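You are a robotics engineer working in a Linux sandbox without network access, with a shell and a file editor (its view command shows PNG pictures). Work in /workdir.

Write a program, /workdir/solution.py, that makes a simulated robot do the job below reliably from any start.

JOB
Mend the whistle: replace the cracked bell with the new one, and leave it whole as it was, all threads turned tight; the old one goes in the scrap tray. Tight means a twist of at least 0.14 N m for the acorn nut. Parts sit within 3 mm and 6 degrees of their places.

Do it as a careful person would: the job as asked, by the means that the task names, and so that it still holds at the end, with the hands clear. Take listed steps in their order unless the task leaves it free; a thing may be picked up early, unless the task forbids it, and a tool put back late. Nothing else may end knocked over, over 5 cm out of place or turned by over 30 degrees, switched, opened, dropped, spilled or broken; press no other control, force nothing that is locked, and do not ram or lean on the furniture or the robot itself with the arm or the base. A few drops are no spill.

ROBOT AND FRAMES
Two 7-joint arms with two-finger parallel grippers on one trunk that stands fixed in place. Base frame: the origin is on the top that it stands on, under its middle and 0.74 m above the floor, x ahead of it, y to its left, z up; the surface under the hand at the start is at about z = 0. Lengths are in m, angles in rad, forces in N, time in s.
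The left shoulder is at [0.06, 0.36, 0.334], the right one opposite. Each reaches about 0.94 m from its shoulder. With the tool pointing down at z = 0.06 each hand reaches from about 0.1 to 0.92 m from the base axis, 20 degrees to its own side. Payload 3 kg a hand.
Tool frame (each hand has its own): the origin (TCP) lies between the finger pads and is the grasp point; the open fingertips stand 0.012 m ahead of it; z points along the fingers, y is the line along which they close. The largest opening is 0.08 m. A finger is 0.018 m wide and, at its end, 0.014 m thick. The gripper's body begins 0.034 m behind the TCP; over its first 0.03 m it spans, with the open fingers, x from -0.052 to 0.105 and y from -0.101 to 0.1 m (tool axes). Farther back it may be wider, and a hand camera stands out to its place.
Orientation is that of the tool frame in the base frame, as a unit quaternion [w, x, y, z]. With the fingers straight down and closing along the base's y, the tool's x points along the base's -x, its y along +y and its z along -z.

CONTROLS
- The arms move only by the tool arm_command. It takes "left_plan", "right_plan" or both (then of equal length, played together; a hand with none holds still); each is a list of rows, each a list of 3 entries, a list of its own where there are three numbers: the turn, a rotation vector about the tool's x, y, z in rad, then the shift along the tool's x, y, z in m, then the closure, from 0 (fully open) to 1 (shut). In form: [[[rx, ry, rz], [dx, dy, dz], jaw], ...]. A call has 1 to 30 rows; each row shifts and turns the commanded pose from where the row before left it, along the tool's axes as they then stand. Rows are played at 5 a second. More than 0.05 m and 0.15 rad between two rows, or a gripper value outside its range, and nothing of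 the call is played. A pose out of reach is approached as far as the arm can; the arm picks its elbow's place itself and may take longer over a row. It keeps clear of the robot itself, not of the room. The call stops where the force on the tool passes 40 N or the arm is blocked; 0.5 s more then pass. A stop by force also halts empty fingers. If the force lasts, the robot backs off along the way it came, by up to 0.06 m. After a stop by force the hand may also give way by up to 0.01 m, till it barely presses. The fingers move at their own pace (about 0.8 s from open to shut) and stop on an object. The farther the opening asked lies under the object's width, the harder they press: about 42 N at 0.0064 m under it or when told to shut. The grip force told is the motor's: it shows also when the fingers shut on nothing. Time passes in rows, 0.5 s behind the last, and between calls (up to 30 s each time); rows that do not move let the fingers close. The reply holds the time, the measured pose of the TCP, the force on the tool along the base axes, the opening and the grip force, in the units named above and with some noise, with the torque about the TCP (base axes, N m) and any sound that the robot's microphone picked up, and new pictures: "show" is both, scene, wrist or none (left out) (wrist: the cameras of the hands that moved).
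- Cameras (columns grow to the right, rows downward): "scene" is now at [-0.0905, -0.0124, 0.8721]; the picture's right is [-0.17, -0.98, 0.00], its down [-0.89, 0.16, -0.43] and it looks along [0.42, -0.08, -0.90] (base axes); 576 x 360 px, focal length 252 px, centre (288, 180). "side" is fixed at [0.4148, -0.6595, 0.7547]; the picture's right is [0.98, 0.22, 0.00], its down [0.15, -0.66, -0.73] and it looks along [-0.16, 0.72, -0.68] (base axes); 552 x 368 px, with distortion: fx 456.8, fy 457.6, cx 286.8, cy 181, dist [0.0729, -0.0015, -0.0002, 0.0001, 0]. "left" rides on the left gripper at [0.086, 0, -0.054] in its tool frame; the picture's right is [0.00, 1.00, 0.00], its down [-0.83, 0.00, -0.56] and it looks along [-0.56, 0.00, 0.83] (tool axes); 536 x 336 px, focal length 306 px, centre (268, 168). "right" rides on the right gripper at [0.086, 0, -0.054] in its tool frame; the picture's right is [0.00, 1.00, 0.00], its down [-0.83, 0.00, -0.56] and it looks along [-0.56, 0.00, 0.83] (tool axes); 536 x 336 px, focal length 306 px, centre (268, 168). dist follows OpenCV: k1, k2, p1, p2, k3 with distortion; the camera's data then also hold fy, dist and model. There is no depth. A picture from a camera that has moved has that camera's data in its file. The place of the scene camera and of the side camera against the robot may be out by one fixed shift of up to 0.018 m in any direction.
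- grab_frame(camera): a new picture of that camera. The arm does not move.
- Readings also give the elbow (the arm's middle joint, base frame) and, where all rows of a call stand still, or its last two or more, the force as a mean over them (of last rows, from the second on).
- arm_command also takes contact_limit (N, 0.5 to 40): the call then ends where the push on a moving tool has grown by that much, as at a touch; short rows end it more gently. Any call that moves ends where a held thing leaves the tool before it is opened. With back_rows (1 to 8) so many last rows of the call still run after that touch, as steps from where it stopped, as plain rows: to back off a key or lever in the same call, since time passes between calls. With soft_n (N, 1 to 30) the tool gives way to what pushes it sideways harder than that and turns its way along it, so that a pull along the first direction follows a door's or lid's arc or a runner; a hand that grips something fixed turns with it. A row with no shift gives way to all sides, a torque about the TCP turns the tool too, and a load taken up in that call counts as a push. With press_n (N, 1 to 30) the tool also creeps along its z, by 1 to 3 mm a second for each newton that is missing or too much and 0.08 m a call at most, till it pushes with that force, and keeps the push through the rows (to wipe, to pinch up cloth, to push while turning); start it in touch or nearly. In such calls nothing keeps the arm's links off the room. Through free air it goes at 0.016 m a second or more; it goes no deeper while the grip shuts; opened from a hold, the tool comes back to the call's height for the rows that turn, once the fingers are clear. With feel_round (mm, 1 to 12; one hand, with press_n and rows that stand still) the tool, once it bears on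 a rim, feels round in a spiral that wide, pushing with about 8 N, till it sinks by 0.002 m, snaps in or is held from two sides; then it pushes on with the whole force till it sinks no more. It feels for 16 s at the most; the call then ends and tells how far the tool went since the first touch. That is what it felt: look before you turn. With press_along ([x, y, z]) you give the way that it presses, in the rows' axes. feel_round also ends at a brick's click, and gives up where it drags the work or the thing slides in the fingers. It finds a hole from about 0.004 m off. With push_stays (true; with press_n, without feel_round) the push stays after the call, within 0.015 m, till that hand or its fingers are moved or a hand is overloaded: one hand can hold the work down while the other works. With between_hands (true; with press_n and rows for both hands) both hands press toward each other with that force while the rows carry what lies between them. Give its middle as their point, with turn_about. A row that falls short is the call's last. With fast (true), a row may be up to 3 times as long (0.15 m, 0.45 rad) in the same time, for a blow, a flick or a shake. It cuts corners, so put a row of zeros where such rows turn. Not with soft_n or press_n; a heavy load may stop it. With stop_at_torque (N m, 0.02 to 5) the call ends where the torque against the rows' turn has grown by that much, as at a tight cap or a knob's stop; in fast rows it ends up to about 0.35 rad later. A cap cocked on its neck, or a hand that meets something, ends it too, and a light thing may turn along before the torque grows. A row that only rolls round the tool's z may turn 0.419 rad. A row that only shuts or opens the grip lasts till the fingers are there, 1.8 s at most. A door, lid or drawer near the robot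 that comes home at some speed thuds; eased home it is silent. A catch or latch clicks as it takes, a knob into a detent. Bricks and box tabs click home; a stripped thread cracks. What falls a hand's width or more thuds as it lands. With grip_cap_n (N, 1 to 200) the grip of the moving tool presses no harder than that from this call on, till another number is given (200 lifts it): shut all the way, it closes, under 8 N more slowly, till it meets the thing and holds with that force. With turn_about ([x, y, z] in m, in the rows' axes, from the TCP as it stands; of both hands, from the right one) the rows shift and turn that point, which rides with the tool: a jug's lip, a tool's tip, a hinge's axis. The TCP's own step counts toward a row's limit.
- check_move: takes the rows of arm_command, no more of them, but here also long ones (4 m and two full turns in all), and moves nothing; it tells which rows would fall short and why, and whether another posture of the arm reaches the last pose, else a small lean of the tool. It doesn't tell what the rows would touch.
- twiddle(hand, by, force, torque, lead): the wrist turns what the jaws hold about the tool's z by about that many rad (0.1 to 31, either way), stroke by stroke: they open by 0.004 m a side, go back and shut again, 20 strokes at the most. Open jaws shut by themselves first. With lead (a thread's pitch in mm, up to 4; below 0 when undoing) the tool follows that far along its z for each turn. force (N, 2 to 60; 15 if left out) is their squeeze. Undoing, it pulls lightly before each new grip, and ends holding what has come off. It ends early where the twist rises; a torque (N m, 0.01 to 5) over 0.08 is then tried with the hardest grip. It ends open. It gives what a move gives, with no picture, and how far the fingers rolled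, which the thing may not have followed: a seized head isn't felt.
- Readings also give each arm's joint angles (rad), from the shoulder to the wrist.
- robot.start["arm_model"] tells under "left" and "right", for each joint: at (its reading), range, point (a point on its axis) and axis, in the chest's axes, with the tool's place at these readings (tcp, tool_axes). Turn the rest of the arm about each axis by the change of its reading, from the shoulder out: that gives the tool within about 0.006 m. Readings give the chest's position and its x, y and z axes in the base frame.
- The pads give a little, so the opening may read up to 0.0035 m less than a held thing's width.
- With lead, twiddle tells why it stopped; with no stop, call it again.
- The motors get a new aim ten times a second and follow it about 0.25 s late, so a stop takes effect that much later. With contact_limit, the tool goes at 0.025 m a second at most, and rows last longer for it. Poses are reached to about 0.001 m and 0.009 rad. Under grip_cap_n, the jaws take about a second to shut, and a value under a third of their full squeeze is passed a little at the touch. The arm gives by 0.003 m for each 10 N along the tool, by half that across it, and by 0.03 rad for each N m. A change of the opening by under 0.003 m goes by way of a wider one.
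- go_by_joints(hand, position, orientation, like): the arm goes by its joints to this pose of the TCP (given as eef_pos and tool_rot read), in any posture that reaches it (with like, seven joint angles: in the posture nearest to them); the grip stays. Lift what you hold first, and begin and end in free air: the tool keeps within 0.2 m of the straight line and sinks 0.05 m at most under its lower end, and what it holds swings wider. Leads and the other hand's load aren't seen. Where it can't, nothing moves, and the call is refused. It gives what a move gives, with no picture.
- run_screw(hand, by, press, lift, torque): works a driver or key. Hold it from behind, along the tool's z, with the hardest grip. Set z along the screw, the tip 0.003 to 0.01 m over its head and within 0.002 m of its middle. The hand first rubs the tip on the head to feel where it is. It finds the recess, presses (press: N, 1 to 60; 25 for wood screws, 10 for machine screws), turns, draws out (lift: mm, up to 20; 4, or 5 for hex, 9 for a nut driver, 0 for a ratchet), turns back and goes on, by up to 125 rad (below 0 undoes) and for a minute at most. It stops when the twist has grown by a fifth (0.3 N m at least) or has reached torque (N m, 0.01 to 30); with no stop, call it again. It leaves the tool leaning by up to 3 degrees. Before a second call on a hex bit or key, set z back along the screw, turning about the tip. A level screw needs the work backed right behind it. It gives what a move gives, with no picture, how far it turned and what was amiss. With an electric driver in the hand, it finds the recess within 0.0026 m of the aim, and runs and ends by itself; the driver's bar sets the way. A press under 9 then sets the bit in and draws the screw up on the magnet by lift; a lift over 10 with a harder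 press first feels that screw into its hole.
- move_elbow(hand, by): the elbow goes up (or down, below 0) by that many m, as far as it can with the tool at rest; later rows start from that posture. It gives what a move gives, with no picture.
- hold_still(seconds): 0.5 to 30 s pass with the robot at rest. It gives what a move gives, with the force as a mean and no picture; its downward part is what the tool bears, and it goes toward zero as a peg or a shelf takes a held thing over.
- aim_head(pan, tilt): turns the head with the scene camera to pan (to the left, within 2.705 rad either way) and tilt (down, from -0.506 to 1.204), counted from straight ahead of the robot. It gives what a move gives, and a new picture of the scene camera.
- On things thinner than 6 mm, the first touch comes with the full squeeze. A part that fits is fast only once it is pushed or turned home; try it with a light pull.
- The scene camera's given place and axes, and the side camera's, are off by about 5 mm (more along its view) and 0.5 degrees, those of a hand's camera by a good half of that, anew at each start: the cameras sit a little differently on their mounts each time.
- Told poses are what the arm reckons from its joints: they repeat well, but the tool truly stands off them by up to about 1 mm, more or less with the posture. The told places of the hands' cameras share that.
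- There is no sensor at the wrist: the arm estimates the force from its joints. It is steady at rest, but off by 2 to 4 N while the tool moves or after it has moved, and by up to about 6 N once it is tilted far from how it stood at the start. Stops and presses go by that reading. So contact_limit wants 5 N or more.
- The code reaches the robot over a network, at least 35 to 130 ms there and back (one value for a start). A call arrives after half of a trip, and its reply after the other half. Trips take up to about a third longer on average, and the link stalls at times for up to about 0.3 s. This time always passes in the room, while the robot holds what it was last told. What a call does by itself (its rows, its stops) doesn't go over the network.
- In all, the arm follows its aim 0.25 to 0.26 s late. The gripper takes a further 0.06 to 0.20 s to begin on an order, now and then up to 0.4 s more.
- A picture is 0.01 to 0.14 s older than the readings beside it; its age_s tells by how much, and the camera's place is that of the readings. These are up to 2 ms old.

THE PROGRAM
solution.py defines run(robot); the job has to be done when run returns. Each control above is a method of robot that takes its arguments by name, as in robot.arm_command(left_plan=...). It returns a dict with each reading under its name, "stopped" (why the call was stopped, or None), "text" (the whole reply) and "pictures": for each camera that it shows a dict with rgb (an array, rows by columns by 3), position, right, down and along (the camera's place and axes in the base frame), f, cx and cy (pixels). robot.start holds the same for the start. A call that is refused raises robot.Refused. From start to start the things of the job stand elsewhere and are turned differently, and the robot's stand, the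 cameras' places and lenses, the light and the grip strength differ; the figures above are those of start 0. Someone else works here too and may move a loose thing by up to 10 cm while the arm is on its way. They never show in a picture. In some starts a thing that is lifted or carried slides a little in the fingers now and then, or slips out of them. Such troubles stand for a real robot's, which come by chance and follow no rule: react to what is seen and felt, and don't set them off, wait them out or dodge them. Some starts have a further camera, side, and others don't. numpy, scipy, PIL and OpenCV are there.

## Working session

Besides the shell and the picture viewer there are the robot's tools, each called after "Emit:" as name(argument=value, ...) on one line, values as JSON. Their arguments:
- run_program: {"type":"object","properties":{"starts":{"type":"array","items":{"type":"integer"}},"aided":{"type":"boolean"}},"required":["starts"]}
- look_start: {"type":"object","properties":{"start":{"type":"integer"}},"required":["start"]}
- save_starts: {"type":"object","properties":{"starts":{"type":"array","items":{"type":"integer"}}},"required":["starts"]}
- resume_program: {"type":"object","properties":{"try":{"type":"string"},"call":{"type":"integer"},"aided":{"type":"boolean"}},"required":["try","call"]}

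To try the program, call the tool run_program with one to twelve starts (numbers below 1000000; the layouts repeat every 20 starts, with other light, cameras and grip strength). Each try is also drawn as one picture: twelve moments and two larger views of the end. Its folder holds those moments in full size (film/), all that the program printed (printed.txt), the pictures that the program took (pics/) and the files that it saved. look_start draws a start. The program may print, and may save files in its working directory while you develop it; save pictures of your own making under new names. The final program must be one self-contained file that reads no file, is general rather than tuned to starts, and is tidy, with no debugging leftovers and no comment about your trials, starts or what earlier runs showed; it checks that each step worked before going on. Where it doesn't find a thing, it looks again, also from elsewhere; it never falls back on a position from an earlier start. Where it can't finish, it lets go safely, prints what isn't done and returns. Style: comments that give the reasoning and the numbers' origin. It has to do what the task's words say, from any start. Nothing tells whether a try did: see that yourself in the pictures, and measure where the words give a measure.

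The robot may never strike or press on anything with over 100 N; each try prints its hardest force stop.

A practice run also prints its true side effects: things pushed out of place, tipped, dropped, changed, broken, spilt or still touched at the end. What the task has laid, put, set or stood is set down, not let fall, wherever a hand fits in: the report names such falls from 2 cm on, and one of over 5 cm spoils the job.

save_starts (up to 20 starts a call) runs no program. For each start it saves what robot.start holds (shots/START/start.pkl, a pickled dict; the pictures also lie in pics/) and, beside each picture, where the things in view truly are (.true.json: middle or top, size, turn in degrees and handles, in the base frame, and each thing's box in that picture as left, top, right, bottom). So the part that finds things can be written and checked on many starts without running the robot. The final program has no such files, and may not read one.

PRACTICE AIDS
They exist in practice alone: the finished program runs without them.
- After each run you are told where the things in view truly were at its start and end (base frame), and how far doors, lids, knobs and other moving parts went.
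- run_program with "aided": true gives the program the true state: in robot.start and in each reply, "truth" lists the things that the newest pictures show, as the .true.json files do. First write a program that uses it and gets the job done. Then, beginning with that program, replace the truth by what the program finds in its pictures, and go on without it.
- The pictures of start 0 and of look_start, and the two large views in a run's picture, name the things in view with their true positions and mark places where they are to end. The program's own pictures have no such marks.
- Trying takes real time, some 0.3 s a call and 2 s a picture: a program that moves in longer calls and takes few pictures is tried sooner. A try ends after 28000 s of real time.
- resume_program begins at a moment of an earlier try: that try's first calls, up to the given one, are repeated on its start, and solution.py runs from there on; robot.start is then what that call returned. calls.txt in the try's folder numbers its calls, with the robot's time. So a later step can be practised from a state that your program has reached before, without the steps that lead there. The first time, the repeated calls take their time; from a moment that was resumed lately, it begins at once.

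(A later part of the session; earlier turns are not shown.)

```bash
cd /workdir && cat src/b_hand.py
```

```text
# ---------------------------------------------------------------------- arms

TRAVEL = 0.245  # TCP height at which a carried bell passes 2 cm over the whistle
TOUCH = 7       # N; the force reading strays by up to 4 N while the arm moves
HOLD = 22       # N; ample for parts of under 200 g, and light enough to let go cleanly
HARDEST = 200   # N; lifts the cap on the grip
GAP = 0.014     # by which the fingers open wider than a part: several times the error of seeing it


class Trouble(Exception):
    """A step has not worked; it may be tried again."""


class NoWay(Trouble):
    """No pose of the hand for a step is both clear and within reach."""


def travel_height(*rots):
    """The TCP height for crossing the board: a leaning hand hangs lower by up to its half width."""
    return TRAVEL + 0.11 * max(np.sin(tilt(rot @ DOWN)) for rot in rots)


class Hand:
    """One arm. Rows count from the commanded pose, so that is kept here as `aim`."""

    def __init__(self, robot, name):
        self.robot, self.name = robot, name
        self.side = 1 if name == 'left' else -1
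        self.shoulder = np.array([0.06, 0.36 * self.side, 0.334])
        self.middle = -0.8 * self.side  # the yaw that comes naturally when it reaches across to the board
        # A place ahead of its own base and well over the leaflet, from which all ways are open.
        self.gate = np.array([0.45, 0.42 * self.side, 0.40])
        self.reading = robot.start
        self.aim = self.pose
        self.closure = 0.0
        self.mount = None  # the camera's correction, once it has been measured
        self.load = None   # the part in the fingers
        self.hold = None   # its pose in the tool's axes

    @property
    def pose(self):
        quaternion = np.roll(self.reading[self.name + '_tool_rot'], -1)
        return Pose(np.array(self.reading[self.name + '_eef_pos']), Rotation.from_quat(quaternion).as_matrix())

    @property
    def yaw(self):
        return yaw_of(self.aim.rot)

    @property
    def opening(self):
        return self.reading[self.name + '_grip_width']

    @property
    def load_pose(self):
        pos, rot = self.pose
        return Pose(pos + rot @ self.hold.pos, rot @ self.hold.rot)

    @load_pose.setter
    def load_pose(self, pose):
        pos, rot = self.pose
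        self.hold = Pose(rot.T @ (pose.pos - pos), rot.T @ pose.rot)

    @property
    def holds_straight(self):
        """Whether the held part stands in line with the fingers, as it must to go on the stem."""
        return tilt(DOWN @ self.hold.rot) < 0.25

    def within_range(self, yaw, place):
        """The yaw, give or take whole turns, that is nearest to the middle of the wrist's range there."""
        x, y, _ = place - self.shoulder
        middle = np.arctan2(y, x) - np.pi / 4 * self.side
        return middle + (yaw - middle + np.pi) % (2 * np.pi) - np.pi

    def effort(self, yaw, place):
        """The cost of a yaw, for choosing among poses."""
        return 0.2 * abs(self.within_range(yaw, place) - self.middle / 2)

    def rows(self, poses):
        return [[rotvec(a.rot.T @ b.rot).tolist(), (a.rot.T @ (b.pos - a.pos)).tolist(), self.closure]
                for a, b in zip([self.aim, *poses], poses)]

    def reaches(self, poses):
        try:
            return self.robot.check_move(**{self.name + '_plan': self.rows(poses)})['text'].startswith('every')
        except self.robot.Refused:
            return False

    def follow(self, poses, **options):
        """Play one row for each pose. Returns why the arm stopped early, or None."""
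        for k in range(0, len(poses), 30):
            piece = poses[k:k + 30]
            self.reading = self.robot.arm_command(**{self.name + '_plan': self.rows(piece)}, **options)
            stopped = self.reading['stopped']
            self.aim = self.pose if stopped else piece[-1]
            if self.load and self.opening < 0.015:  # no part is under 18 mm across, the stem is 14 at most
                part, self.load = self.load, None
                part.lose(self.pose.pos)
                raise Trouble(f'the {part.name} slipped out of the fingers')
            if stopped:
                return stopped
        return None

    def move(self, pos, rot=None, step=0.03, **options):
        """Go in a straight line. Returns why the arm stopped early, or None."""
        start, goal = self.aim, Pose(pos, self.aim.rot if rot is None else rot)
        swing = rotvec(start.rot.T @ goal.rot)
        n = int(max(np.linalg.norm(goal.pos - start.pos) / step, np.linalg.norm(swing) / 0.14)) + 1
        return self.follow([Pose(start.pos + (goal.pos - start.pos) * k / n, start.rot @ turn(swing * k / n))
                            for k in range(1, n + 1)], **options)

    def go(self, pos, rot=None, within=0.003, **options):
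        """Move and make sure of arriving: the arm can fall short without a stop."""
        rot = self.aim.rot if rot is None else rot
        for _ in range(3):
            stopped = self.move(pos, rot, **options)
            miss, twist = np.linalg.norm(self.pose.pos - pos), between(self.pose.rot, rot)
            if not stopped and miss < within and twist < max(0.008, 10 * within):
                return
            self.aim = self.pose  # so the next move adds just what is missing
            if stopped and 'contact_limit' not in options:
                break
        if miss > 0.003 or twist > 0.05:
            raise Trouble(f'the {self.name} hand stopped {miss * 1000:.0f} mm short of its aim')
        self.aim = Pose(pos, rot)

    def settle(self, pos, rot=None):
        self.go(pos, rot, within=0.0004)

    def way(self, goal):
        """The poses on the way to another: up clear of everything, across, and straight down."""
        pos, rot = self.aim
        if apart(pos, goal.pos) < 0.02 and between(rot, goal.rot) < 0.2:
            return [goal]
        height = travel_height(rot, goal.rot)
        poses = [Pose(np.r_[pos[:2], height], rot)] if pos[2] < height - 0.002 else []
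        if abs(pos[1]) > 0.7:
            poses.append(Pose(self.gate, DOWN))
        start, over = [self.aim, *poses][-1], Pose(np.r_[goal.pos[:2], max(height, goal.pos[2])], goal.rot)
        # A wide swing goes by stages, since the short way round may pass the wrist's stop.
        yaws = [self.within_range(yaw_of(pose.rot), pose.pos) for pose in (start, over)]
        count = int(abs(yaws[1] - yaws[0]) / 2) + 2
        stages = zip(np.linspace(start.pos, over.pos, count), map(facing, np.linspace(*yaws, count)))
        poses += [Pose(*stage) for stage in stages][1:-1] + [over]
        return poses + [goal] * bool(goal.pos[2] < height)

    def travel(self, pos, rot):
        for pose in self.way(Pose(pos, rot)):
            if pose.pos[2] < TRAVEL - 0.04:
                self.go(*pose, contact_limit=TOUCH + 3)
            else:
                self.go(*pose)

    def park(self):
        """Stretch out to the side, so that the elbow too is out of the other arm's way."""
        self.travel(self.gate, DOWN)
        self.go(np.array([0.30, 0.88 * self.side, 0.40]), facing(self.side), step=0.04)
        # With the upper arm upright, the first and third joints can turn against each other,
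        # which brings the narrow side of the shoulder round to the board.
        with suppress(self.robot.Refused):
            self.reading = self.robot.go_by_joints(
                hand=self.name, position=self.reading[self.name + '_eef_pos'],
                orientation=self.reading[self.name + '_tool_rot'], like=[0.8, 0, -1.95, 1.85, 0, 1.25, -0.15])
        self.aim = self.pose

    def open(self, width=0.08):
        self.load = None
        self.closure = float(max(0, 1 - width / 0.08))
        self.follow([self.aim])

    def shut(self, force):
        self.closure = 1.0
        self.follow([self.aim], grip_cap_n=force)

    def look(self):
        """A picture after a row of rest, since pictures are older than their readings."""
        self.follow([self.aim], show='wrist')
        mount = np.zeros(6) if self.mount is None else self.mount
        return View(self.reading['pictures'][self.name], self.pose, self.opening, mount)

    def screw(self, axis, angle, sink=0.0, step=0.3, **options):
        """Turn clockwise about an upright axis while going down by `sink`."""
        if tilt(self.aim.rot @ DOWN) > 1e-6 or apart(self.aim.pos, axis) > 1e-6:
            step = min(step, 0.14)  # only a pure roll may take longer rows
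        n = int(abs(angle) / step) + 1
        pos, rot = self.aim
        turns = [(turn(-UP * angle * k / n), sink * k / n) for k in range(1, n + 1)]
        return self.follow([Pose(axis + by @ (pos - axis) - UP * down, by @ rot) for by, down in turns], **options)


@lru_cache(maxsize=None)
def hand_points(width):
    """Points on the hand in the tool's axes, its fingers open round something of that width."""
    outer = (width + GAP) / 2
    finger = np.vstack([block((-0.009, width / 2, -0.012), (0.009, outer + 0.016, 0.012), 0.004),
                        block((-0.011, outer, -0.034), (0.011, outer + 0.028, -0.012), 0.006)])
    # Within the stated bounds the hand is slim. These sizes, with 2 mm to spare, are from
    # touching the table with it at many leans and from pictures of it.
    palm = block((-0.019, -0.103, -0.150), (0.019, 0.103, -0.033), 0.008)
    back = block((-0.054, -0.019, -0.085), (-0.019, 0.019, -0.044), 0.008)
    camera = block((-0.014, -0.014, -0.026), (0.014, 0.014, 0.0), 0.008) @ turn([0, 0.594, 0]) + [0.086, 0, -0.055]
    rod = block((0.019, -0.008, -0.100), (0.080, 0.008, -0.070), 0.008)
    wrist = [ring(0.047 if z < 0.15 else 0.08, -z, 36) for z in np.arange(0.098, 0.3, 0.013)]
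    return np.vstack([finger, finger * [1, -1, 1], palm, back, camera, rod, *wrist])
```

```bash
cd /workdir && sed -n 1,460p src/c_job.py
```

```text
# ----------------------------------------------------------------------- job

SEEN = 0.5        # fit quality from which a thing counts as seen: a true fit gives 0.6 to 0.9
OVER_STEM = 0.21  # TCP height for a look at the stem: clear of a part perched on its tip
PITCH = 0.00125   # the stem's end is an M8 thread
STROKE = 3.0      # what the wrist turns in one go
LEAD = PITCH * STROKE / (2 * np.pi)
RUN_DOWN = 12     # N of grip: slips on the seated nut before the whistle turns
PULL_TIGHT = 30   # N of grip: over twice the 0.14 N m asked for


class Part:
    """A part of the stack. Its pose is that of its foot, None while it is lost."""

    def __init__(self, name, shape, seat, waist, grip, rests, ceiling=0.0):
        self.name, self.shape, self.model = name, shape, [(shape, 0.0)]
        self.seat = seat        # its foot's height on the whistle
        self.waist = waist      # where the pads bear on it
        self.grip = grip        # where the TCP is then
        self.rests = rests      # the leans at which it comes to rest on the level
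        self.ceiling = ceiling  # where the stem's tip meets it from below
        self.pose = self.last_seen = None
        self.astray = False     # fallen or hemmed in since it was last set down

    def lose(self, place):
        self.pose, self.last_seen, self.astray = None, place, True

    @property
    def perch(self):
        """Its foot's height on the whistle when it rests on the stem's tip."""
        return BODY.height - self.ceiling

    @property
    def upright(self):
        return tilt(self.pose.rot) < 0.1

    def middle(self, pose=None):
        pos, rot = pose or self.pose
        return pos + rot[:, 2] * self.shape.height / 2

    def width(self, way):
        """Its size in a direction."""
        return sum(self.shape.reach(side * way @ self.pose.rot) for side in (-1, 1))

    def resting(self, spot, rot):
        """Its pose with its middle over a spot and its lowest point on that spot's level."""
        foot = spot - rot[:, 2] * self.shape.height / 2
        return Pose(np.r_[foot[:2], spot[2] + self.shape.reach(-rot[2])], rot)


class Job:
    def __init__(self, robot):
        self.robot = robot
        self.hands = [Hand(robot, 'right'), Hand(robot, 'left')]
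        self.hand = None
        # Nut and collar are held with the fingertips 1 mm over their foot; a bell is
        # held near its top, where the palm is still clear of the stem.
        level = np.pi / 2
        self.nut = Part('acorn nut', NUT, 0.1433, 0.005, 0.0132, (0, 1.8))
        self.collar = Part('lock collar', COLLAR, 0.1344, 0.005, 0.0128, (0, level))
        self.old = Part('cracked bell', BELL, 0.080, 0.043, 0.043, (0, level, np.pi), ceiling=0.050)
        self.new = Part('new bell', BELL, 0.080, 0.043, 0.043, (0, level, np.pi), ceiling=0.050)
        self.parts = [self.nut, self.collar, self.old, self.new]
        self.stack = [self.old, self.collar, self.nut]  # what is seated on the stem, from below
        self.mended = [self.new, self.collar, self.nut]
        self.tight = False
        self.whistle = self.home = self.lever = self.board = self.tray = self.leaflet = None
        self.failures = []  # (hand, tool pose) of attempts that went wrong
        self.attempt = None

    # ---- what is known

    def whistle_model(self, without=None):
        parts = [part for part in self.stack if part is not without]
        return [(BODY, 0.0)] + [(part.shape, part.seat) for part in parts]

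    def loose(self, without=None):
        """The parts off their seats, the held one too, as (model, pose)."""
        return [(part.model, self.hand.load_pose if part is self.hand.load else part.pose)
                for part in self.parts if part is not without and part.pose and part not in self.stack]

    def scenery(self, without=None):
        """What may hide a loose part, as (model, pose)."""
        leaflet = [([(LEAFLET, 0.0)], self.leaflet)] if self.leaflet else []
        return [(self.whistle_model(), self.whistle), *leaflet, *self.loose(without)]

    def ground(self):
        """Points on all that a part can come to rest on or against."""
        frames = [(BOARD, self.board), (TRAY, self.tray), (LEAFLET, self.leaflet)]
        return ([placed(frame.surface, pose) for frame, pose in frames if pose]
                + [placed(shape.surface + UP * foot, self.whistle) for shape, foot in self.whistle_model()])

    def stands(self, part):
        """The poses of the loose bells on whose top the part could stand."""
        return [bell.pose for bell in (self.old, self.new)
                if part.shape is not BELL and bell.pose and bell.upright and not self.on_stem(bell)]

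    def floor(self, part):
        return Terrain(np.vstack(self.ground() + [placed(CROWN, pose) for pose in self.stands(part)]))

    def obstacles(self, without):
        """All that a hand must keep off while it handles a part."""
        arm = np.vstack([self.lever * [share, share, 1] for share in (0.6, 1)])
        lever = (arm[:, None] + level_shifts(0.010, 0.002)).reshape(-1, 3) + UP * 0.012
        parts = [placed(model[0][0].surface, pose) for model, pose in self.loose(without)]
        return Terrain(np.vstack([*self.ground(), placed(lever, self.whistle), *parts]))

    def over_stem(self, height):
        return np.r_[self.whistle.pos[:2], height]

    def on_stem(self, part):
        return part.middle()[2] > BODY.height / 2 and apart(part.middle(), self.whistle.pos) < 0.012

    def in_tray(self, part):
        return TRAY.beyond(self.tray, part.middle()) < -0.8 * part.shape.radius

    def rise(self, part):
        """How far a part on the stem stands over its seat."""
        return part.pose.pos[2] - self.whistle.pos[2] - part.seat

    def is_seated(self, part):
        """On its seat, or for the nut at least a turn onto its thread."""
        most = part.perch - part.seat - 1.5 * PITCH if part is self.nut else 0.0015
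        return apart(part.pose.pos, self.whistle.pos) < 0.001 and self.rise(part) < most

    # ---- seeing the whistle and its surroundings

    def lookouts(self):
        """Pictures from high up that each take in the board and the table round it."""
        middle = np.array([0.28, 0.03, 0]) if self.board is None else self.board.pos
        for dx, dy in ((0, 0), (0, 0.18), (0, -0.18), (0.08, 0), (-0.08, 0), (0.08, 0.33), (0.08, -0.33)):
            # Leant by 0.45 the camera looks nearly straight down.
            pose = Pose(np.array([middle[0] + 0.04 + dx, middle[1] + dy, 0.42]), facing(0, 0.45))
            if self.hand.reaches([pose]):
                self.hand.travel(*pose)
                yield self.hand.look()

    def find_whistle(self):
        """Search everywhere within reach."""
        tiles = [Pose(pos, EYE) for pos in grid(np.arange(0.10, 0.62, 0.06), span(0.42, 0.06), [BOARD_TOP])]
        for view in self.lookouts():
            pose, quality = locate(view, self.whistle_model(self.nut), tiles, level_shifts(0.03, 0.0025), STANDING)
            if quality > SEEN - 0.05:
                self.whistle = pose
                return
        raise Trouble('the whistle was not found')

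    def see_whistle(self, view, without=None):
        """Measure the whistle anew, near where it was."""
        others = self.loose()
        if without in self.stack and without.pose:
            others.append((without.model, without.pose))
        # The told pose of the camera is off by a few mrad, which shows as a lean of the whistle.
        # What counts is where its top is, so the lean is fitted too whenever the top is in sight.
        pose, quality = locate(view, self.whistle_model(without), [self.whistle], level_shifts(0.012, 0.001),
                               STANDING if self.hand.load else LEANING, others)
        if quality < SEEN - 0.1:
            self.whistle = None
            raise Trouble('the whistle is not where it was')
        self.whistle = Pose(np.r_[(pose.pos + pose.rot[:, 2] * BODY.height)[:2], BOARD_TOP], EYE)

    def calibrate(self):
        """Measure the camera's mount: only with the right one do views from all round agree."""
        hand, views = self.hand, []
        for height, yaw in ((0.30, 0), (OVER_STEM, 0.7), (OVER_STEM, -1.7), (OVER_STEM, -0.5)):
            hand.travel(self.over_stem(height), facing(yaw * hand.side))
            views.append(hand.look())
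            if len(views) == 1:
                self.see_whistle(views[0])
        model = self.whistle_model(None if self.home is None else self.nut)  # once turned, its height is open
        pose, quality = fit(views, model, self.whistle, STANDING, self.loose(), MOUNT,
                            reaches=(14, 12, 10, 8, 6, 4, 3, 2, 2, 2))
        if quality < SEEN:
            raise Trouble(f'the views of the {hand.name} camera do not agree')
        self.whistle, hand.mount = pose, views[0].mount
        # The lever's knob is red in most views; the tray lies behind that place in one at most.
        knob = np.median([view.redness(placed(LEVER, pose)) for view in views], axis=0) > 20
        self.lever = LEVER[knob] if knob.any() else LEVER

    def see_frame(self, view, frame, middle, half, yaws, others=()):
        """A rectangle within half[0], half[1] of a point along the board's axes: its pose, or None."""
        axes = self.board.rot if self.board else EYE
        poses = [Pose(middle, axes @ turn(UP * yaw)) for yaw in yaws]
        shifts = grid(span(half[0], 0.003), span(half[1], 0.003), [0.0]) @ axes.T
        pose, quality = locate(view, [(frame, 0.0)], poses, shifts, STANDING_TURNED, others)
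        return pose if quality > SEEN - 0.05 else None

    def see_table(self, view):
        """Look for the board under the whistle, the tray on it, and the leaflet behind it."""
        self.board = self.board or self.see_frame(view, BOARD, self.whistle.pos, (0.11, 0.11), span(0.4, 0.02))
        if self.board:
            foot = self.board.pos * [1, 1, 0]
            self.tray = self.see_frame(view, TRAY, foot + UP * TRAY_RIM, (0.15, 0.27), span(1.5, 0.1), self.loose())
            behind = foot + self.board.rot @ [0.27, 0, LEAFLET_MIDDLE]
            self.leaflet = self.leaflet or self.see_frame(view, LEAFLET, behind, (0.08, 0.18), span(0.2, 0.02))
        return self.tray is not None

    def survey(self):
        if self.whistle is None:
            if self.hand is None:
                self.use(np.array([0.30, 0.03, 0]))
            self.find_whistle()
            self.board = None
        if not (self.hand.load and self.hand.mount is not None):
            self.use(self.whistle.pos)
        if not any(self.see_table(view) for view in self.lookouts()):
            raise Trouble('the board or the scrap tray was not found')
        self.home = self.whistle.pos
        for part in self.stack:
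            part.pose = Pose(self.whistle.pos + UP * part.seat, EYE)

    # ---- seeing the parts

    def see_on_stem(self, view, part):
        """The part's pose if it is on the stem: threaded over it, or hanging on its tip."""
        others = [([(BODY, 0.0)], self.whistle)]
        seat = Pose(self.whistle.pos + UP * part.seat, EYE)
        heights = np.outer(np.arange(-0.001, part.perch - part.seat + 0.001, 0.0003), UP)
        threaded, quality = locate(view, part.model, [seat], heights, RISING, others)
        if quality < SEEN + 0.15:
            half = part.shape.height / 2
            middle = self.whistle.pos + UP * (part.perch + half - 0.002)
            poses = [Pose(middle - rot[:, 2] * half, rot) for rot in attitudes(np.arange(0, 0.65, 0.1), 0.12)]
            shifts = grid(span(0.009, 0.001), span(0.009, 0.001), span(0.004, 0.002))
            hanging, better = locate(view, part.model, poses, shifts, FREE, others)
            if better > max(quality, SEEN) + 0.1:
                return hanging
        return threaded if quality > SEEN else None

    def check_stem(self, part):
        """Look whether a part is on the stem, and note it."""
        self.hand.open()
        self.hand.travel(self.over_stem(OVER_STEM), DOWN)
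        view = self.hand.look()
        self.stack = [other for other in self.stack if other is not part]
        self.see_whistle(view)
        part.pose = self.see_on_stem(view, part)
        if part.pose is None:
            part.lose(self.whistle.pos)
        elif self.is_seated(part):
            self.stack.append(part)
        return part.pose is not None

    def see_loose(self, views, part, poses, half=0.012):
        """The best fit of a part near any of these poses: (pose, quality)."""
        view, others, floor, middle = views[-1], self.scenery(part), self.floor(part), part.middle(poses[0])
        shifts = level_shifts(half, 1.5 * np.linalg.norm(view.eye - middle) / view.focal[0])  # 1.5 px
        shifts = floor.under(middle + shifts) - floor.under(middle)
        scans = sorted((best_scan(view, part.model, [pose], shifts, others) for pose in poses), key=first, reverse=True)
        starts = [pose for k, (_, pose) in enumerate(scans) if k < 8 or tilt(pose.rot) < 0.1]
        fits = [fit(views, part.model, pose, STANDING if tilt(pose.rot) < 0.1 else FREE, others,
                    reaches=(6, 4, 3, 2, 2)) for pose in starts]
        # A free fit gains a little by its freedom alone.
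        return max(fits, key=lambda found: found[1] + 0.05 * (tilt(found[0].rot) < 0.01))

    def sightings(self, view, part):
        """The few places in a picture that look most like the part, lying in any way."""
        floor, others, rots = self.floor(part), self.scenery(part), attitudes(part.rests, 0.4)
        spots, scores = [], []
        for tile in self.board.pos + grid(np.arange(-0.32, 0.17, 0.08), span(0.56, 0.08), [0.0]):
            near = floor.under(tile + level_shifts(0.04, 0.002))
            near = near[view.shows(near + UP * 0.005, others) & (near[:, 2] < 0.07)]  # up to a bell's top
            if self.leaflet:  # nothing stays on its slope, and its print shows the parts
                near = near[LEAFLET.beyond(self.leaflet, near) > -0.005]
            if len(near):
                spot = near[len(near) // 2]
                spots.append(near)
                scores.append(np.max([view.scan(part.model, part.resting(spot, rot), near - spot) for rot in rots], 0))
        spots, scores, found = np.vstack(spots), np.hstack(scores), []
        for _ in range(10):
            spot = spots[scores.argmax()]
            scores[apart(spots, spot) < 0.015] = -1
            pose, quality = self.see_loose([view], part, [part.resting(spot, rot) for rot in rots], 0.004)
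            found.append((quality, part.middle(pose)))
        return [middle for quality, middle in sorted(found, key=first, reverse=True)[:3] if quality > SEEN - 0.1]

    def inspect(self, part, place):
        """Look closely from two sides whether the part is there, and how it lies."""
        self.use(place)
        hand, views = self.hand, []
        hand.open()
        inward = unit((self.board.pos - place) * [1, 1, 0] + 1e-9)
        for wanted in hand.middle + np.array([-0.9, 0.9]):
            options = [Option(5 * height + abs(yaw) + 20 * aside,
                              Pose(np.r_[(place + aside * inward)[:2], height], facing(wanted + yaw)), 0.066)
                       for height in (0.13, 0.17, TRAVEL) for yaw in span(0.8, 0.4) for aside in (0, 0.03, 0.06)]
            tool = self.plan(part, options).tool
            with suppress(Trouble):  # a view from a little short of there does as well
                hand.travel(*tool)
            views.append(hand.look())
        spot = self.floor(part).under(place)
        leans = [*part.rests, *np.arange(0.35, min(part.rests[-1] + 0.4, 3), 0.35)]  # it may lean on an edge
        pose, quality = self.see_loose(views, part, [part.resting(spot, rot) for rot in attitudes(leans, 0.25)], 0.008)
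        if quality > SEEN + 0.05:
            part.pose = pose
        return part.pose is not None

    def find(self, part):
        """Look for a lost part: on the stem, then from high up."""
        self.use(self.whistle.pos)
        if part.last_seen is not None and apart(part.last_seen, self.whistle.pos) < 0.06 and self.check_stem(part):
            return
        tried = []
        for view in self.lookouts():
            for place in self.sightings(view, part):
                if all(apart(place, other) > 0.015 for other in tried):
                    tried.append(place)
                    with suppress(NoWay):
                        if self.inspect(part, place):
                            return
        part.last_seen = self.whistle.pos
        raise Trouble(f'the {part.name} was not found')

    def see_load(self, view):
        """Measure whether the held part has slid or swung between the pads.

        From one picture a shift along the line of sight is hard to tell, so the
        part is taken to slide along the fingers and swing about the pads only.
        """
        hand, part = self.hand, self.hand.load
        model, (pos, rot) = [(part.shape, -part.waist)], hand.load_pose
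        waist = Pose(pos + rot[:, 2] * part.waist, rot)
        pose, quality = fit([view], model, waist, (0, 0.001, 0, 0, 0, 0), reaches=(2, 2))
        swung = [Pose(waist.pos, turn(hand.pose.rot[:, 1] * angle) @ rot) for angle in span(0.6, 0.06)]
        slides = np.outer(span(0.014, 0.0004), hand.pose.rot[:, 2])
        moved, better = locate(view, model, swung, slides, (0, 0.001, 0.003, 0.02, 0.1, 0))
        if better > quality + 0.1:
            pose, quality = moved, better
        if quality > SEEN - 0.1:
            hand.load_pose = Pose(pose.pos - pose.rot[:, 2] * part.waist, pose.rot)

    def see_resting_load(self, view, height):
        """Measure the held part while its foot is at a known height, which settles its depth."""
        hand, part = self.hand, self.hand.load
        pos, rot = hand.load_pose
        shifts = grid(span(0.004, 0.0004), span(0.0012, 0.0004), [0.0]) @ rot.T
        pose, quality = locate(view, part.model, [Pose(np.r_[pos[:2], height], rot)], shifts, STANDING)
        if quality > SEEN:
            hand.load_pose = pose

    # ---- planning

    def use(self, *places):
        """Work with the hand that suits these places; an arm cannot fold up near its own base."""
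        def cost(hand):
            reaches = apart(hand.shoulder, np.array(places))
            awkward = np.sum(np.maximum(0, 0.31 - reaches) + np.maximum(0, reaches - 0.72))
            failed = sum(other is hand and min(apart(pose.pos, place) for place in places) < 0.05
                         for other, pose in self.failures)
            return 30 * min(awkward, 0.05) + failed + 0.2 * hand.side + 0.4 * (hand is not self.hand)

        hand = min(self.hands, key=cost)
        if hand is not self.hand:
            for other in self.hands:
                if other is not hand:
                    other.park()
            self.hand = hand
        if hand.mount is None and self.whistle:
            self.calibrate()

    def cramped(self, places):
        """The cost of working near an arm's base: that arm is in the way, or folded up."""
        return 20 * sum(np.maximum(0, 0.31 - apart(hand.shoulder, places)) for hand in self.hands)

    def rank(self, part, options):
        """The options at which the hand is clear of everything, the roomiest and cheapest first.

        What is clear on a height map can be reached straight from above.
        """
        hand, terrain = self.hand, self.obstacles(part)

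        def fit_in(tool, width):
            """By how much the hand must be raised there, and what that place costs."""
            points = placed(hand_points(round(width, 3)), tool)
            lift = max(0, np.max(terrain.height(points) + 0.001 - points[:, 2]))
            # Up to 3.5 mm higher the pads still bear, and a part that is set down does not fall.
            if lift > 0.0035 or points[:, 0].max() > self.board.pos[0] + WALL:
                return lift, np.inf
            tight = sum(price * np.any(points[:, 2] + lift < terrain.height(points, margin))
                        for margin, price in ((0.002, 1.5), (0.008, 0.6), (0.02, 0.3)))
            failed = sum(other is hand and apart(pos, tool.pos) < 0.03 and between(rot, tool.rot) < 0.5
                         for other, (pos, rot) in self.failures)
            return lift, 100 * lift + tight + self.cramped(tool.pos) + failed

        ranked = []
        for option in options:
            lift, cost = fit_in(option.tool, option.width)
            if cost < np.inf:
                cost += sum(fit_in(tool, 2 * part.shape.radius)[1] for tool in option.later) / 2
            if cost < np.inf:
                raised = Pose(option.tool.pos + UP * lift, option.tool.rot)
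                ranked.append(option._replace(cost=option.cost + cost, tool=raised))
        return sorted(ranked, key=first)

    def plan(self, part, options):
        """The best option that the arm reaches."""
        hand, refused = self.hand, []

        def reaches(tool):
            if len(refused) > 100 or any(apart(tool.pos, p) < 0.03 and between(tool.rot, r) < 0.15 for p, r in refused):
                return False
            if hand.reaches(hand.way(tool)):
                return True
            refused.append(tool)
            return False

        for option in self.rank(part, options):
            if all(map(reaches, [*option.later, option.tool])):
                self.attempt = (hand, option.tool)
                return option
        self.attempt = (hand, options[0].tool)
        raise NoWay(f'the {hand.name} hand has no way to handle the {part.name} there')

    def grasps(self, part):
        """Ways to close on a loose part. The more the tool is in line with it, the better."""
        hand, (pos, rot), height = self.hand, part.pose, part.shape.height
        axis, along = rot[:, 2], min(part.grip, height - 0.004)
        point = pos + axis * (along if axis[2] > -0.7 else height - along)
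        if abs(axis[2]) > 0.7:
            ways = [(0, hand.middle / 2 + swing, point) for swing in span(3.0, 0.2)]
        else:  # lying: across it; for want of room end to end, or aslant so that the pads swing it round
            heading, ways = np.arctan2(axis[1], axis[0]), []
            for swing in np.linspace(0, 2 * np.pi, 40, endpoint=False):
                slant = np.arcsin(abs(np.sin(swing)))
                if slant < 0.7:
                    ways.append((5 * slant, heading + swing, point))
                elif part is not self.collar:
                    ways.append((3 + 3 * (np.pi / 2 - slant), heading + swing, part.middle()))
        lowest, options = self.floor(part).height(part.middle()) + 0.013, []
        for cost, yaw, point in ways:
            for lean, aside in grid(span(1.0, 0.1), [0, -0.005, 0.005]):  # the pads are 18 mm wide
                tool = Pose(np.r_[point[:2], max(point[2], lowest)] + facing(yaw)[:, 0] * aside, facing(yaw, lean))
                back = -tool.rot[:, 2]
                if part.shape.reach(back @ rot) + back @ (pos - tool.pos) < 0.031:  # clear of the palm
                    askew = np.arccos(np.clip(back @ axis, -1, 1))
                    price = hand.effort(yaw, pos) + 0.1 * abs(lean) + 2 * askew + 0.8 * (askew > 0.05)
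                    options.append(Option(cost + price + 300 * abs(aside), tool, part.width(tool.rot[:, 1])))
        return options

    def placing(self, spot, yaw, lean=0.0):
        """The tool pose that rests the held part on a spot, upright or leaning by so much."""
        hold = self.hand.hold
        rot = righting(facing(yaw) @ hold.rot[:, 2], lean) @ facing(yaw)
        return Pose(self.hand.load.resting(spot, rot @ hold.rot).pos - rot @ hold.pos, rot)

    def placings(self, cost, spot, yaw):
        """Ways to leave the held part on a spot, each with the lean that it then has."""
        hand, part = self.hand, self.hand.load
        # Up to 0.5 a part rights itself, since its foot's rim is then still beyond its centre of mass.
        leans = [0, 0.15, 0.3] + [0.4, 0.5, np.pi / 2, part.rests[-1]] * bool(spot[2] < TRAY_RIM)
        for lean in [0] if hand.holds_straight else leans:
            option = Option(cost + 3 * lean, self.placing(spot, yaw, lean), hand.opening, (spot, yaw, lean))
            if lean < 1:
                yield option
            else:  # laid down, best where the hand can then lean well over its top to take it again
                x, y, _ = option.tool.rot @ hand.hold.rot[:, 2]
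                over = spot + UP * max(0.016, part.shape.radius)
                yield option._replace(later=[Pose(over, facing(np.arctan2(y, x), 0.75))])
```

```bash
cd /workdir && sed -n 460,900p src/c_job.py
```

```text
                yield option._replace(later=[Pose(over, facing(np.arctan2(y, x), 0.75))])
                yield option._replace(later=[Pose(over, facing(np.arctan2(-y, -x), -0.55))])
                yield option._replace(cost=option.cost + 4)

    def places(self, part):
        """Where a part can be put away, as (cost, spot): the cracked bell in the tray, others on the board."""
        terrain, room = self.obstacles(part), max(part.shape.radius, part.shape.height / 2) + 0.006
        if part is self.old and self.hand.holds_straight:
            spots = placed(level_shifts(0.030, 0.010) + UP * (TRAY_FLOOR - TRAY_RIM), self.tray)
            costs = 20 * apart(spots, self.tray.pos)
        else:
            spots = placed(grid(span(0.075, 0.015), span(0.21, 0.015), [0.0]), self.board)
            near_edge = np.maximum(0, BOARD.beyond(self.board, spots) + room + 0.025)
            crowded = sum(terrain.height(spots, room + more) > BOARD_TOP + 0.002 for more in (0.015, 0.03, 0.045))
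            costs = 2 * apart(spots, self.whistle.pos) + 10 * near_edge + 0.4 * crowded + self.cramped(spots)
        free = terrain.height(spots, room) < spots[:, 2] + 0.002
        # Only high up is there room for the hand to lean far enough to stand a lying part up.
        stands = [] if self.hand.holds_straight else self.stands(part)
        return (sorted(zip(costs[free], spots[free]), key=first)[:60]
                + [(0.5, pose.pos + UP * BELL.height) for pose in stands])

    # ---- handling

    def close_on(self, part, force=HOLD):
        """Shut the fingers and check by their opening that the part is between them."""
        hand = self.hand
        hand.shut(force)
        if not 2 * part.shape.radius - 0.006 < hand.opening < part.width(hand.pose.rot[:, 1]) + 0.003:
            part.lose(part.middle())
            raise Trouble(f'the fingers did not close on the {part.name}')

    def take(self, part, force=HOLD):
        """Grip the part between the open fingers, and note how it sits in them."""
        hand = self.hand
        self.close_on(part, force)
        # The pads centre the part and square it to their faces.
        pos, rot = hand.pose
        axis = part.pose.rot[:, 2] @ rot
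        axis = unit(axis * ([1, 0, 1] if abs(axis[1]) < 0.7 else [0, 1, 0]))
        middle = (part.middle() - pos) @ rot * [1, 0, 1]
        hand.load, hand.hold = part, Pose(middle - axis * part.shape.height / 2, DOWN @ righting(DOWN @ axis).T)
        if part.upright:
            self.see_resting_load(hand.look(), part.pose.pos[2])

    def comes_free(self):
        """Pull on the held part a mm at a time, and give up well before the whistle (12 N) lifts."""
        hand = self.hand
        start, height = hand.aim.pos, hand.pose.pos[2]
        for k in range(1, 7):
            hand.move(start + UP * 0.001 * k)
            if hand.reading[hand.name + '_force'][2] < -6:
                break
        else:
            if hand.pose.pos[2] > height + 0.004:
                return True
        hand.move(start)
        return False

    def reach_round(self, part):
        """Bring the open fingers down round a part that is on the stem, in line with it."""
        hand = self.hand
        if not self.check_stem(part):
            raise Trouble(f'the {part.name} is not on the stem')
        pos, rot = part.pose
        tool = Pose(pos + rot[:, 2] * part.grip, righting(rot[:, 2]).T @ DOWN)
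        self.attempt = (hand, tool)
        hand.open(2 * part.shape.radius + 0.02)
        hand.go(tool.pos + rot[:, 2] * (OVER_STEM - tool.pos[2]), tool.rot)
        hand.go(tool.pos, contact_limit=TOUCH + 2)
        hand.settle(tool.pos)

    def pick_from_stem(self, part):
        hand = self.hand
        self.reach_round(part)
        self.tight = False
        if part is self.nut and part.upright:
            self.unscrew()
        else:
            self.take(part)
            if not self.comes_free():
                raise Trouble(f'the {part.name} sticks on the stem')
        self.stack = [other for other in self.stack if other is not part]
        pos, rot = hand.load_pose
        clear = self.whistle.pos[2] + BODY.height + 0.01 - (pos[2] - part.shape.reach(-rot[2]))
        hand.go(hand.aim.pos + UP * max(clear, 0), step=0.005, contact_limit=TOUCH + 3)

    def pick_loose(self, part):
        """Close in on a part, and measure it anew at each stop in case it has been moved."""
        hand, views = self.hand, []

        def measure():
            views.append(hand.look())
            pose, quality = self.see_loose(views[-1:] if part.upright else views, part, [part.pose])
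            if quality < SEEN - 0.05:
                part.pose, part.last_seen = None, part.middle()
                raise Trouble(f'the {part.name} is not where it was')
            part.pose = pose

        hand.open()
        yaw = yaw_of(self.plan(part, self.grasps(part)).tool.rot)
        hand.travel(np.r_[part.middle()[:2], TRAVEL], facing(yaw))
        measure()
        _, tool, width, *_ = self.plan(part, self.grasps(part))
        offset = tool.pos - part.middle() * [1, 1, 0]
        hand.open(width + GAP)
        hand.travel(np.r_[tool.pos[:2], part.middle()[2] + part.width(UP) / 2 + 0.035], tool.rot)
        measure()
        grip = offset + part.middle() * [1, 1, 0]
        hand.go(np.r_[grip[:2], hand.aim.pos[2]])
        hand.go(grip + UP * 0.001, step=0.01, contact_limit=TOUCH + 1)
        measure()
        hand.settle(offset + part.middle() * [1, 1, 0])
        self.take(part)
        hand.go(hand.aim.pos + UP * 0.03, step=0.01)

    def pick(self, part, goal):
        """Take a part from wherever it is, with a hand that also reaches the goal if one does."""
        self.use(part.middle(), part.middle(), goal)
        if self.on_stem(part):
            self.pick_from_stem(part)
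        else:
            self.pick_loose(part)

    def has_followed(self, part):
        """Whether a part that was just let go has gone along with one of the fingers."""
        view, sideways = self.hand.look(), self.hand.pose.rot[:, 1]
        pose, quality = locate(view, part.model, [part.pose], np.outer(span(0.0045, 0.0003), sideways), FREE)
        followed = quality > SEEN and abs((pose.pos - part.pose.pos) @ sideways) > 0.0017
        if followed:
            part.pose = pose
        return followed

    def let_go(self):
        """Open by stages and draw the fingers slowly up past the part.

        A part can cling to a pad. A push of 7 mm down, about 20 N, wipes it off.
        """
        hand, part = self.hand, self.hand.load
        part.pose, held, here = hand.load_pose, hand.opening, hand.aim.pos
        for gap in (0.006, 0.012, 0.018):
            hand.open(held + gap)
            if not self.has_followed(part):
                break
            hand.move(here - UP * 0.007)
            hand.move(here)
        hand.open(held + max(GAP, gap + 0.004))
        hand.go(here + UP * 0.025, step=0.005)

    def lower(self, depth):
        """Go down until something is met; true if that was within 5 mm of the depth expected."""
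        hand, goal = self.hand, self.hand.aim.pos - UP * depth
        for _ in range(3):  # the force reading can stop a move in free air
            hand.move(goal - UP * 0.005, step=0.002, contact_limit=TOUCH)
            if hand.pose.pos[2] < goal[2] + 0.005:
                return True
        return False

    def set_down(self):
        """Put the held part away, as upright as the hand can lean; let go only once it is down."""
        hand, part, straight = self.hand, self.hand.load, self.hand.holds_straight
        options = [option for cost, spot in self.places(part) for yaw in hand.middle / 2 + span(2.8, 0.4)
                   for option in self.placings(cost + hand.effort(yaw, spot), spot, yaw)]
        if not options:
            raise Trouble(f'there is no room for the {part.name}')
        option = self.plan(part, options)
        tool, (spot, yaw, lean) = option.tool, option.purpose
        if lean > 1:
            self.failures.append(self.attempt)  # so that the next grip, or the next place, is another
        hand.travel(np.r_[tool.pos[:2], TRAVEL], tool.rot)
        if straight and part is self.old:
            self.tray = self.see_frame(hand.look(), TRAY, self.tray.pos, (0.006, 0.006),
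                                       [rotvec(self.board.rot.T @ self.tray.rot)[2]], self.loose())
            if self.tray is None:
                raise Trouble('the scrap tray is not where it was')
        hand.go(tool.pos + UP * 0.03, contact_limit=TOUCH + 3)
        if straight:
            self.see_load(hand.look())
            if not hand.holds_straight:
                raise Trouble(f'the {part.name} has swung in the fingers')
        tool = self.placing(spot, yaw, lean)
        hand.go(tool.pos + UP * 0.012, tool.rot)
        if not self.lower(0.012):
            raise Trouble(f'the {part.name} did not come down on its place')
        self.let_go()
        hand.go(np.r_[hand.aim.pos[:2], spot[2] + part.shape.height + 0.05])
        part.lose(spot)
        if straight:
            pose, quality = self.see_loose([hand.look()], part, [part.resting(spot, EYE)], 0.02)
            part.pose = pose if quality > SEEN else None
        if part.pose is None and not self.inspect(part, spot):
            raise Trouble(f'the {part.name} is not where it was put')
        part.astray = False

    # ---- the stem and the nut

    def thread_on(self, part):
        """Lower the held part over the stem. The hole is a fraction of a mm wider than the stem."""
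        hand, is_nut = self.hand, part is self.nut
        yaw = hand.middle + STROKE / 2 if is_nut else 0.0
        height = BOARD_TOP + BODY.height + 0.012
        self.attempt = (hand, self.placing(self.over_stem(height), yaw))
        hand.travel(*self.attempt[1])
        for nudge in np.array([[0, 0], [0, 0], [1, 0], [-1, 0], [0, 1], [0, -1], [2, 0], [-2, 0]]) * 0.0008:
            view = hand.look()
            self.see_load(view)
            self.see_whistle(view)
            tool = self.placing(self.over_stem(height) + facing(yaw)[:, :2] @ nudge, yaw)
            hand.settle(*tool)
            seat = BOARD_TOP + part.seat
            for _ in range(3):
                hand.move(tool.pos - UP * (height - seat + 0.003), step=0.003, contact_limit=TOUCH)
                foot = hand.load_pose.pos[2] - BOARD_TOP
                if abs(foot - part.perch) < 0.003 or foot < part.seat + 0.002:
                    break
            if self.catch_thread() if is_nut else foot < part.perch - 0.005:
                return
            if not is_nut:
                self.see_resting_load(hand.look(), BOARD_TOP + part.perch)
            height = BOARD_TOP + part.perch + 0.005
            hand.go(hand.aim.pos + UP * 0.005)
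            hand.go(*self.placing(self.over_stem(height), yaw))
        raise Trouble(f'the {part.name} does not go onto the stem')

    def catch_thread(self):
        """Turn the nut, pressed lightly on the stem's tip; true once a pull shows that it holds."""
        hand = self.hand
        hand.move(hand.aim.pos - UP * 0.001)
        hand.screw(self.whistle.pos, STROKE, LEAD)
        return not self.comes_free()

    def see_nut(self):
        """Measure the whistle and the nut's height, with the open fingers round the nut."""
        view = self.hand.look()
        self.see_whistle(view, self.nut)
        start = Pose(self.over_stem(self.nut.pose.pos[2]), turn(UP * self.hand.yaw))
        pose, quality = locate(view, self.nut.model, [start], np.outer(span(0.0015, 0.0003), UP), RISING)
        if quality < SEEN - 0.1:
            self.nut.lose(start.pos)
            raise Trouble('the acorn nut is not on its thread')
        self.nut.pose = Pose(pose.pos, EYE)
        return self.rise(self.nut)

    def wind_back(self, offset):
        """Open round the nut, swing to so far from the wrist's middle, and return the nut's rise."""
        hand, yaw = self.hand, self.hand.middle + offset
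        hand.open(2 * NUT.radius + 0.012)
        hand.screw(hand.aim.pos, hand.yaw - yaw, step=0.4)
        hand.go(self.over_stem(self.nut.pose.pos[2] + self.nut.grip), facing(yaw))
        rise = self.see_nut()
        # Each stroke shoves the loose whistle a little, so the grip leans toward where it stood.
        back = (self.home - self.whistle.pos) * [1, 1, 0]
        back *= min(1, 0.0006 / max(np.linalg.norm(back), 1e-9))
        hand.settle(self.nut.pose.pos + UP * self.nut.grip + back, facing(yaw))
        return rise

    def unscrew(self):
        """Undo the nut stroke by stroke, following its thread; ends with it in the fingers."""
        hand, nut = self.hand, self.nut
        for _ in range(26):  # twice the strokes that the thread is long
            rise = self.wind_back(-STROKE / 2)
            self.take(nut, HARDEST)
            if rise < nut.perch - nut.seat - PITCH:
                hand.screw(hand.aim.pos, -0.2, step=0.05)  # slowly while it breaks loose
                hand.screw(hand.aim.pos, 0.2 - STROKE, -LEAD)
            else:
                # Turned on past its thread's end it takes the whistle along, so try a pull often.
                for _ in range(6):
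                    if self.comes_free():
                        return
                    hand.screw(hand.aim.pos, -STROKE / 6, -LEAD / 6)
            nut.pose = Pose(nut.pose.pos + UP * LEAD, EYE)
        raise Trouble('the acorn nut does not come off')

    def tighten(self):
        """Run the nut down and pull it tight, with the fingers as a slipping clutch.

        The arm's torque reading strays by 0.1 N m, too much to stop on. But the pads
        slip on the knurl at about 0.012 N m for each N of grip, so the grip sets the twist.
        """
        hand, nut = self.hand, self.nut
        seated, rises = 0, []
        # The picture tells the height to about a stroke's worth, hence three strokes more.
        while seated < 3:
            rise = self.wind_back(STROKE / 2)
            rises.append(rise)
            seated = seated + 1 if rise < LEAD else 0
            stalled = not seated and len(rises) > 3 and rises[-4] - rise < LEAD
            if len(rises) > 30:
                raise Trouble('the acorn nut does not go down to its seat')
            self.close_on(nut, HOLD if stalled else RUN_DOWN)
            sink = np.clip(rise, 0, LEAD)
            hand.screw(hand.aim.pos, STROKE, sink)
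            nut.pose = Pose(nut.pose.pos - UP * sink, EYE)
        for _ in range(3):
            self.wind_back(0.3)
            self.close_on(nut, PULL_TIGHT)
            squeeze = hand.reading[hand.name + '_finger_force']
            if squeeze > HOLD:  # with grip to spare, press the whistle down so that it does not turn along
                hand.move(hand.aim.pos - UP * 0.0015)
            hand.screw(hand.aim.pos, 0.5, step=0.05)
        if squeeze * 0.012 < 0.14 or self.wind_back(0.0) > LEAD:
            raise Trouble('the acorn nut is not tight on its seat')
        self.tight = True
        hand.go(self.over_stem(OVER_STEM), step=0.01)

    # ---- the steps

    def put_away(self, part):
        self.pick(part, self.tray.pos if part is self.old else self.whistle.pos)
        self.set_down()

    def put_on(self, part):
        try:
            self.pick(part, self.whistle.pos)
        except NoWay:
            part.astray = True
            raise
        if not self.hand.holds_straight:
            self.set_down()  # where it can be taken again in line with its axis
            return
        self.thread_on(part)
        if part is self.nut:
            part.pose = self.hand.load_pose
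            self.stack.append(part)
            self.tighten()
        else:
            self.let_go()
            if not self.check_stem(part) or part not in self.stack:
                raise Trouble(f'the {part.name} does not sit on its seat')

    def is_stray(self, part):
        """Whether a loose part needs putting away."""
        if part is self.old:  # if it has fallen into the tray, it is stood there properly if there is room
            return not self.in_tray(part) or part.astray and self.rank(part, self.grasps(part))
        beside = apart(part.middle(), self.whistle.pos) < 0.075
        raised = part.pose.pos[2] > BOARD_TOP + 0.01
        return not part.upright or raised or self.in_tray(part) or part.astray and beside

    def look_over(self):
        """A last look at the stack and into the tray: true if all is as it should be."""
        self.use(self.whistle.pos)
        if not self.check_stem(self.nut) or self.rise(self.nut) > 0.001:
            self.tight = False
            raise Trouble('the acorn nut is not on its seat')
        view = next(filter(self.see_table, self.lookouts()), None)
        if view is None or self.see_loose([view], self.old, [self.old.pose])[1] < SEEN - 0.1:
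            self.old.pose = None
            return False
        return self.in_tray(self.old)

    def work(self):
        """Do the next thing that the state of the job calls for; true when it is done."""
        lost = [part for part in self.parts if part.pose is None]
        if self.whistle is None or self.tray is None:
            self.survey()
        elif self.hand.load:
            self.set_down()
        elif lost:
            self.find(lost[0])
        else:
            on_stem = sorted(filter(self.on_stem, self.parts), key=lambda part: part.middle()[2])
            strays = [part for part in self.parts if part not in on_stem and self.is_stray(part)]
            # A part that lies too near the whistle for the hand waits till the stem is bare.
            free = [part for part in strays if not on_stem or self.rank(part, self.grasps(part))]
            if free:
                self.put_away(free[0])
            elif strays or not on_stem == self.stack == self.mended[:len(on_stem)]:
                self.put_away(on_stem[-1])
            elif self.stack != self.mended:
                self.put_on(self.mended[len(on_stem)])
            elif not self.tight:
                self.use(self.whistle.pos)
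                self.reach_round(self.nut)
                self.tighten()
            else:
                return self.look_over()
        return False

    def withdraw(self):
        """Get the hand over everything. It keeps its load, unless that is fast on the stem."""
        hand = self.hand
        hand.aim = hand.pose
        if hand.load and not self.comes_free():
            hand.load.lose(hand.pose.pos)
            hand.load = None
        if hand.load is None:
            hand.open(min(0.08, max(hand.opening + GAP, 0.04)))
            self.robot.hold_still(seconds=3)  # what fell comes to rest
        hand.move(np.r_[hand.aim.pos[:2], max(hand.aim.pos[2], TRAVEL)], step=0.01)
        hand.aim = hand.pose

    def recover(self, again):
        if self.attempt:
            self.failures.append(self.attempt)
        self.withdraw()
        if again:  # begin afresh from an easy posture
            self.hand.travel(self.hand.gate, DOWN)

    def finish(self):
        """Leave the hand empty and clear of the work."""
        hand = self.hand
        with suppress(Trouble, self.robot.Refused):
            if hand.load:
                self.withdraw()
            if hand.load:
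                self.set_down()
        with suppress(Trouble, self.robot.Refused):
            if hand.load:  # no place was found for it: stand it on whatever is below
                self.lower(hand.aim.pos[2] - 0.015)
                self.let_go()
        with suppress(Trouble, self.robot.Refused):
            self.withdraw()
            hand.travel(hand.gate, DOWN)

    def undone(self):
        scrapped = self.tray and self.old.pose and self.in_tray(self.old)
        return (['the cracked bell is not in the scrap tray'] * (not scrapped)
                + [f'the {part.name} is not fitted' for k, part in enumerate(self.mended)
                   if self.stack[:k + 1] != self.mended[:k + 1]]
                + ['the acorn nut is not tightened'] * (not self.tight))


def run(robot):
    job, troubles, done = Job(robot), 0, False
    for _ in range(45):  # the job has 9 steps; the rest is for what goes wrong
        try:
            if troubles:
                job.recover(again=troubles > 1)
            job.attempt = None
            done, troubles = job.work(), 0
        except (Trouble, robot.Refused) as trouble:
            print(f'Trouble: {trouble}.')
            troubles += 1
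        if done or troubles > 8:
            break
    job.finish()
    print('The whistle is mended.' if done else f'Not done: {"; ".join(job.undone()) or "the last check"}.')
```

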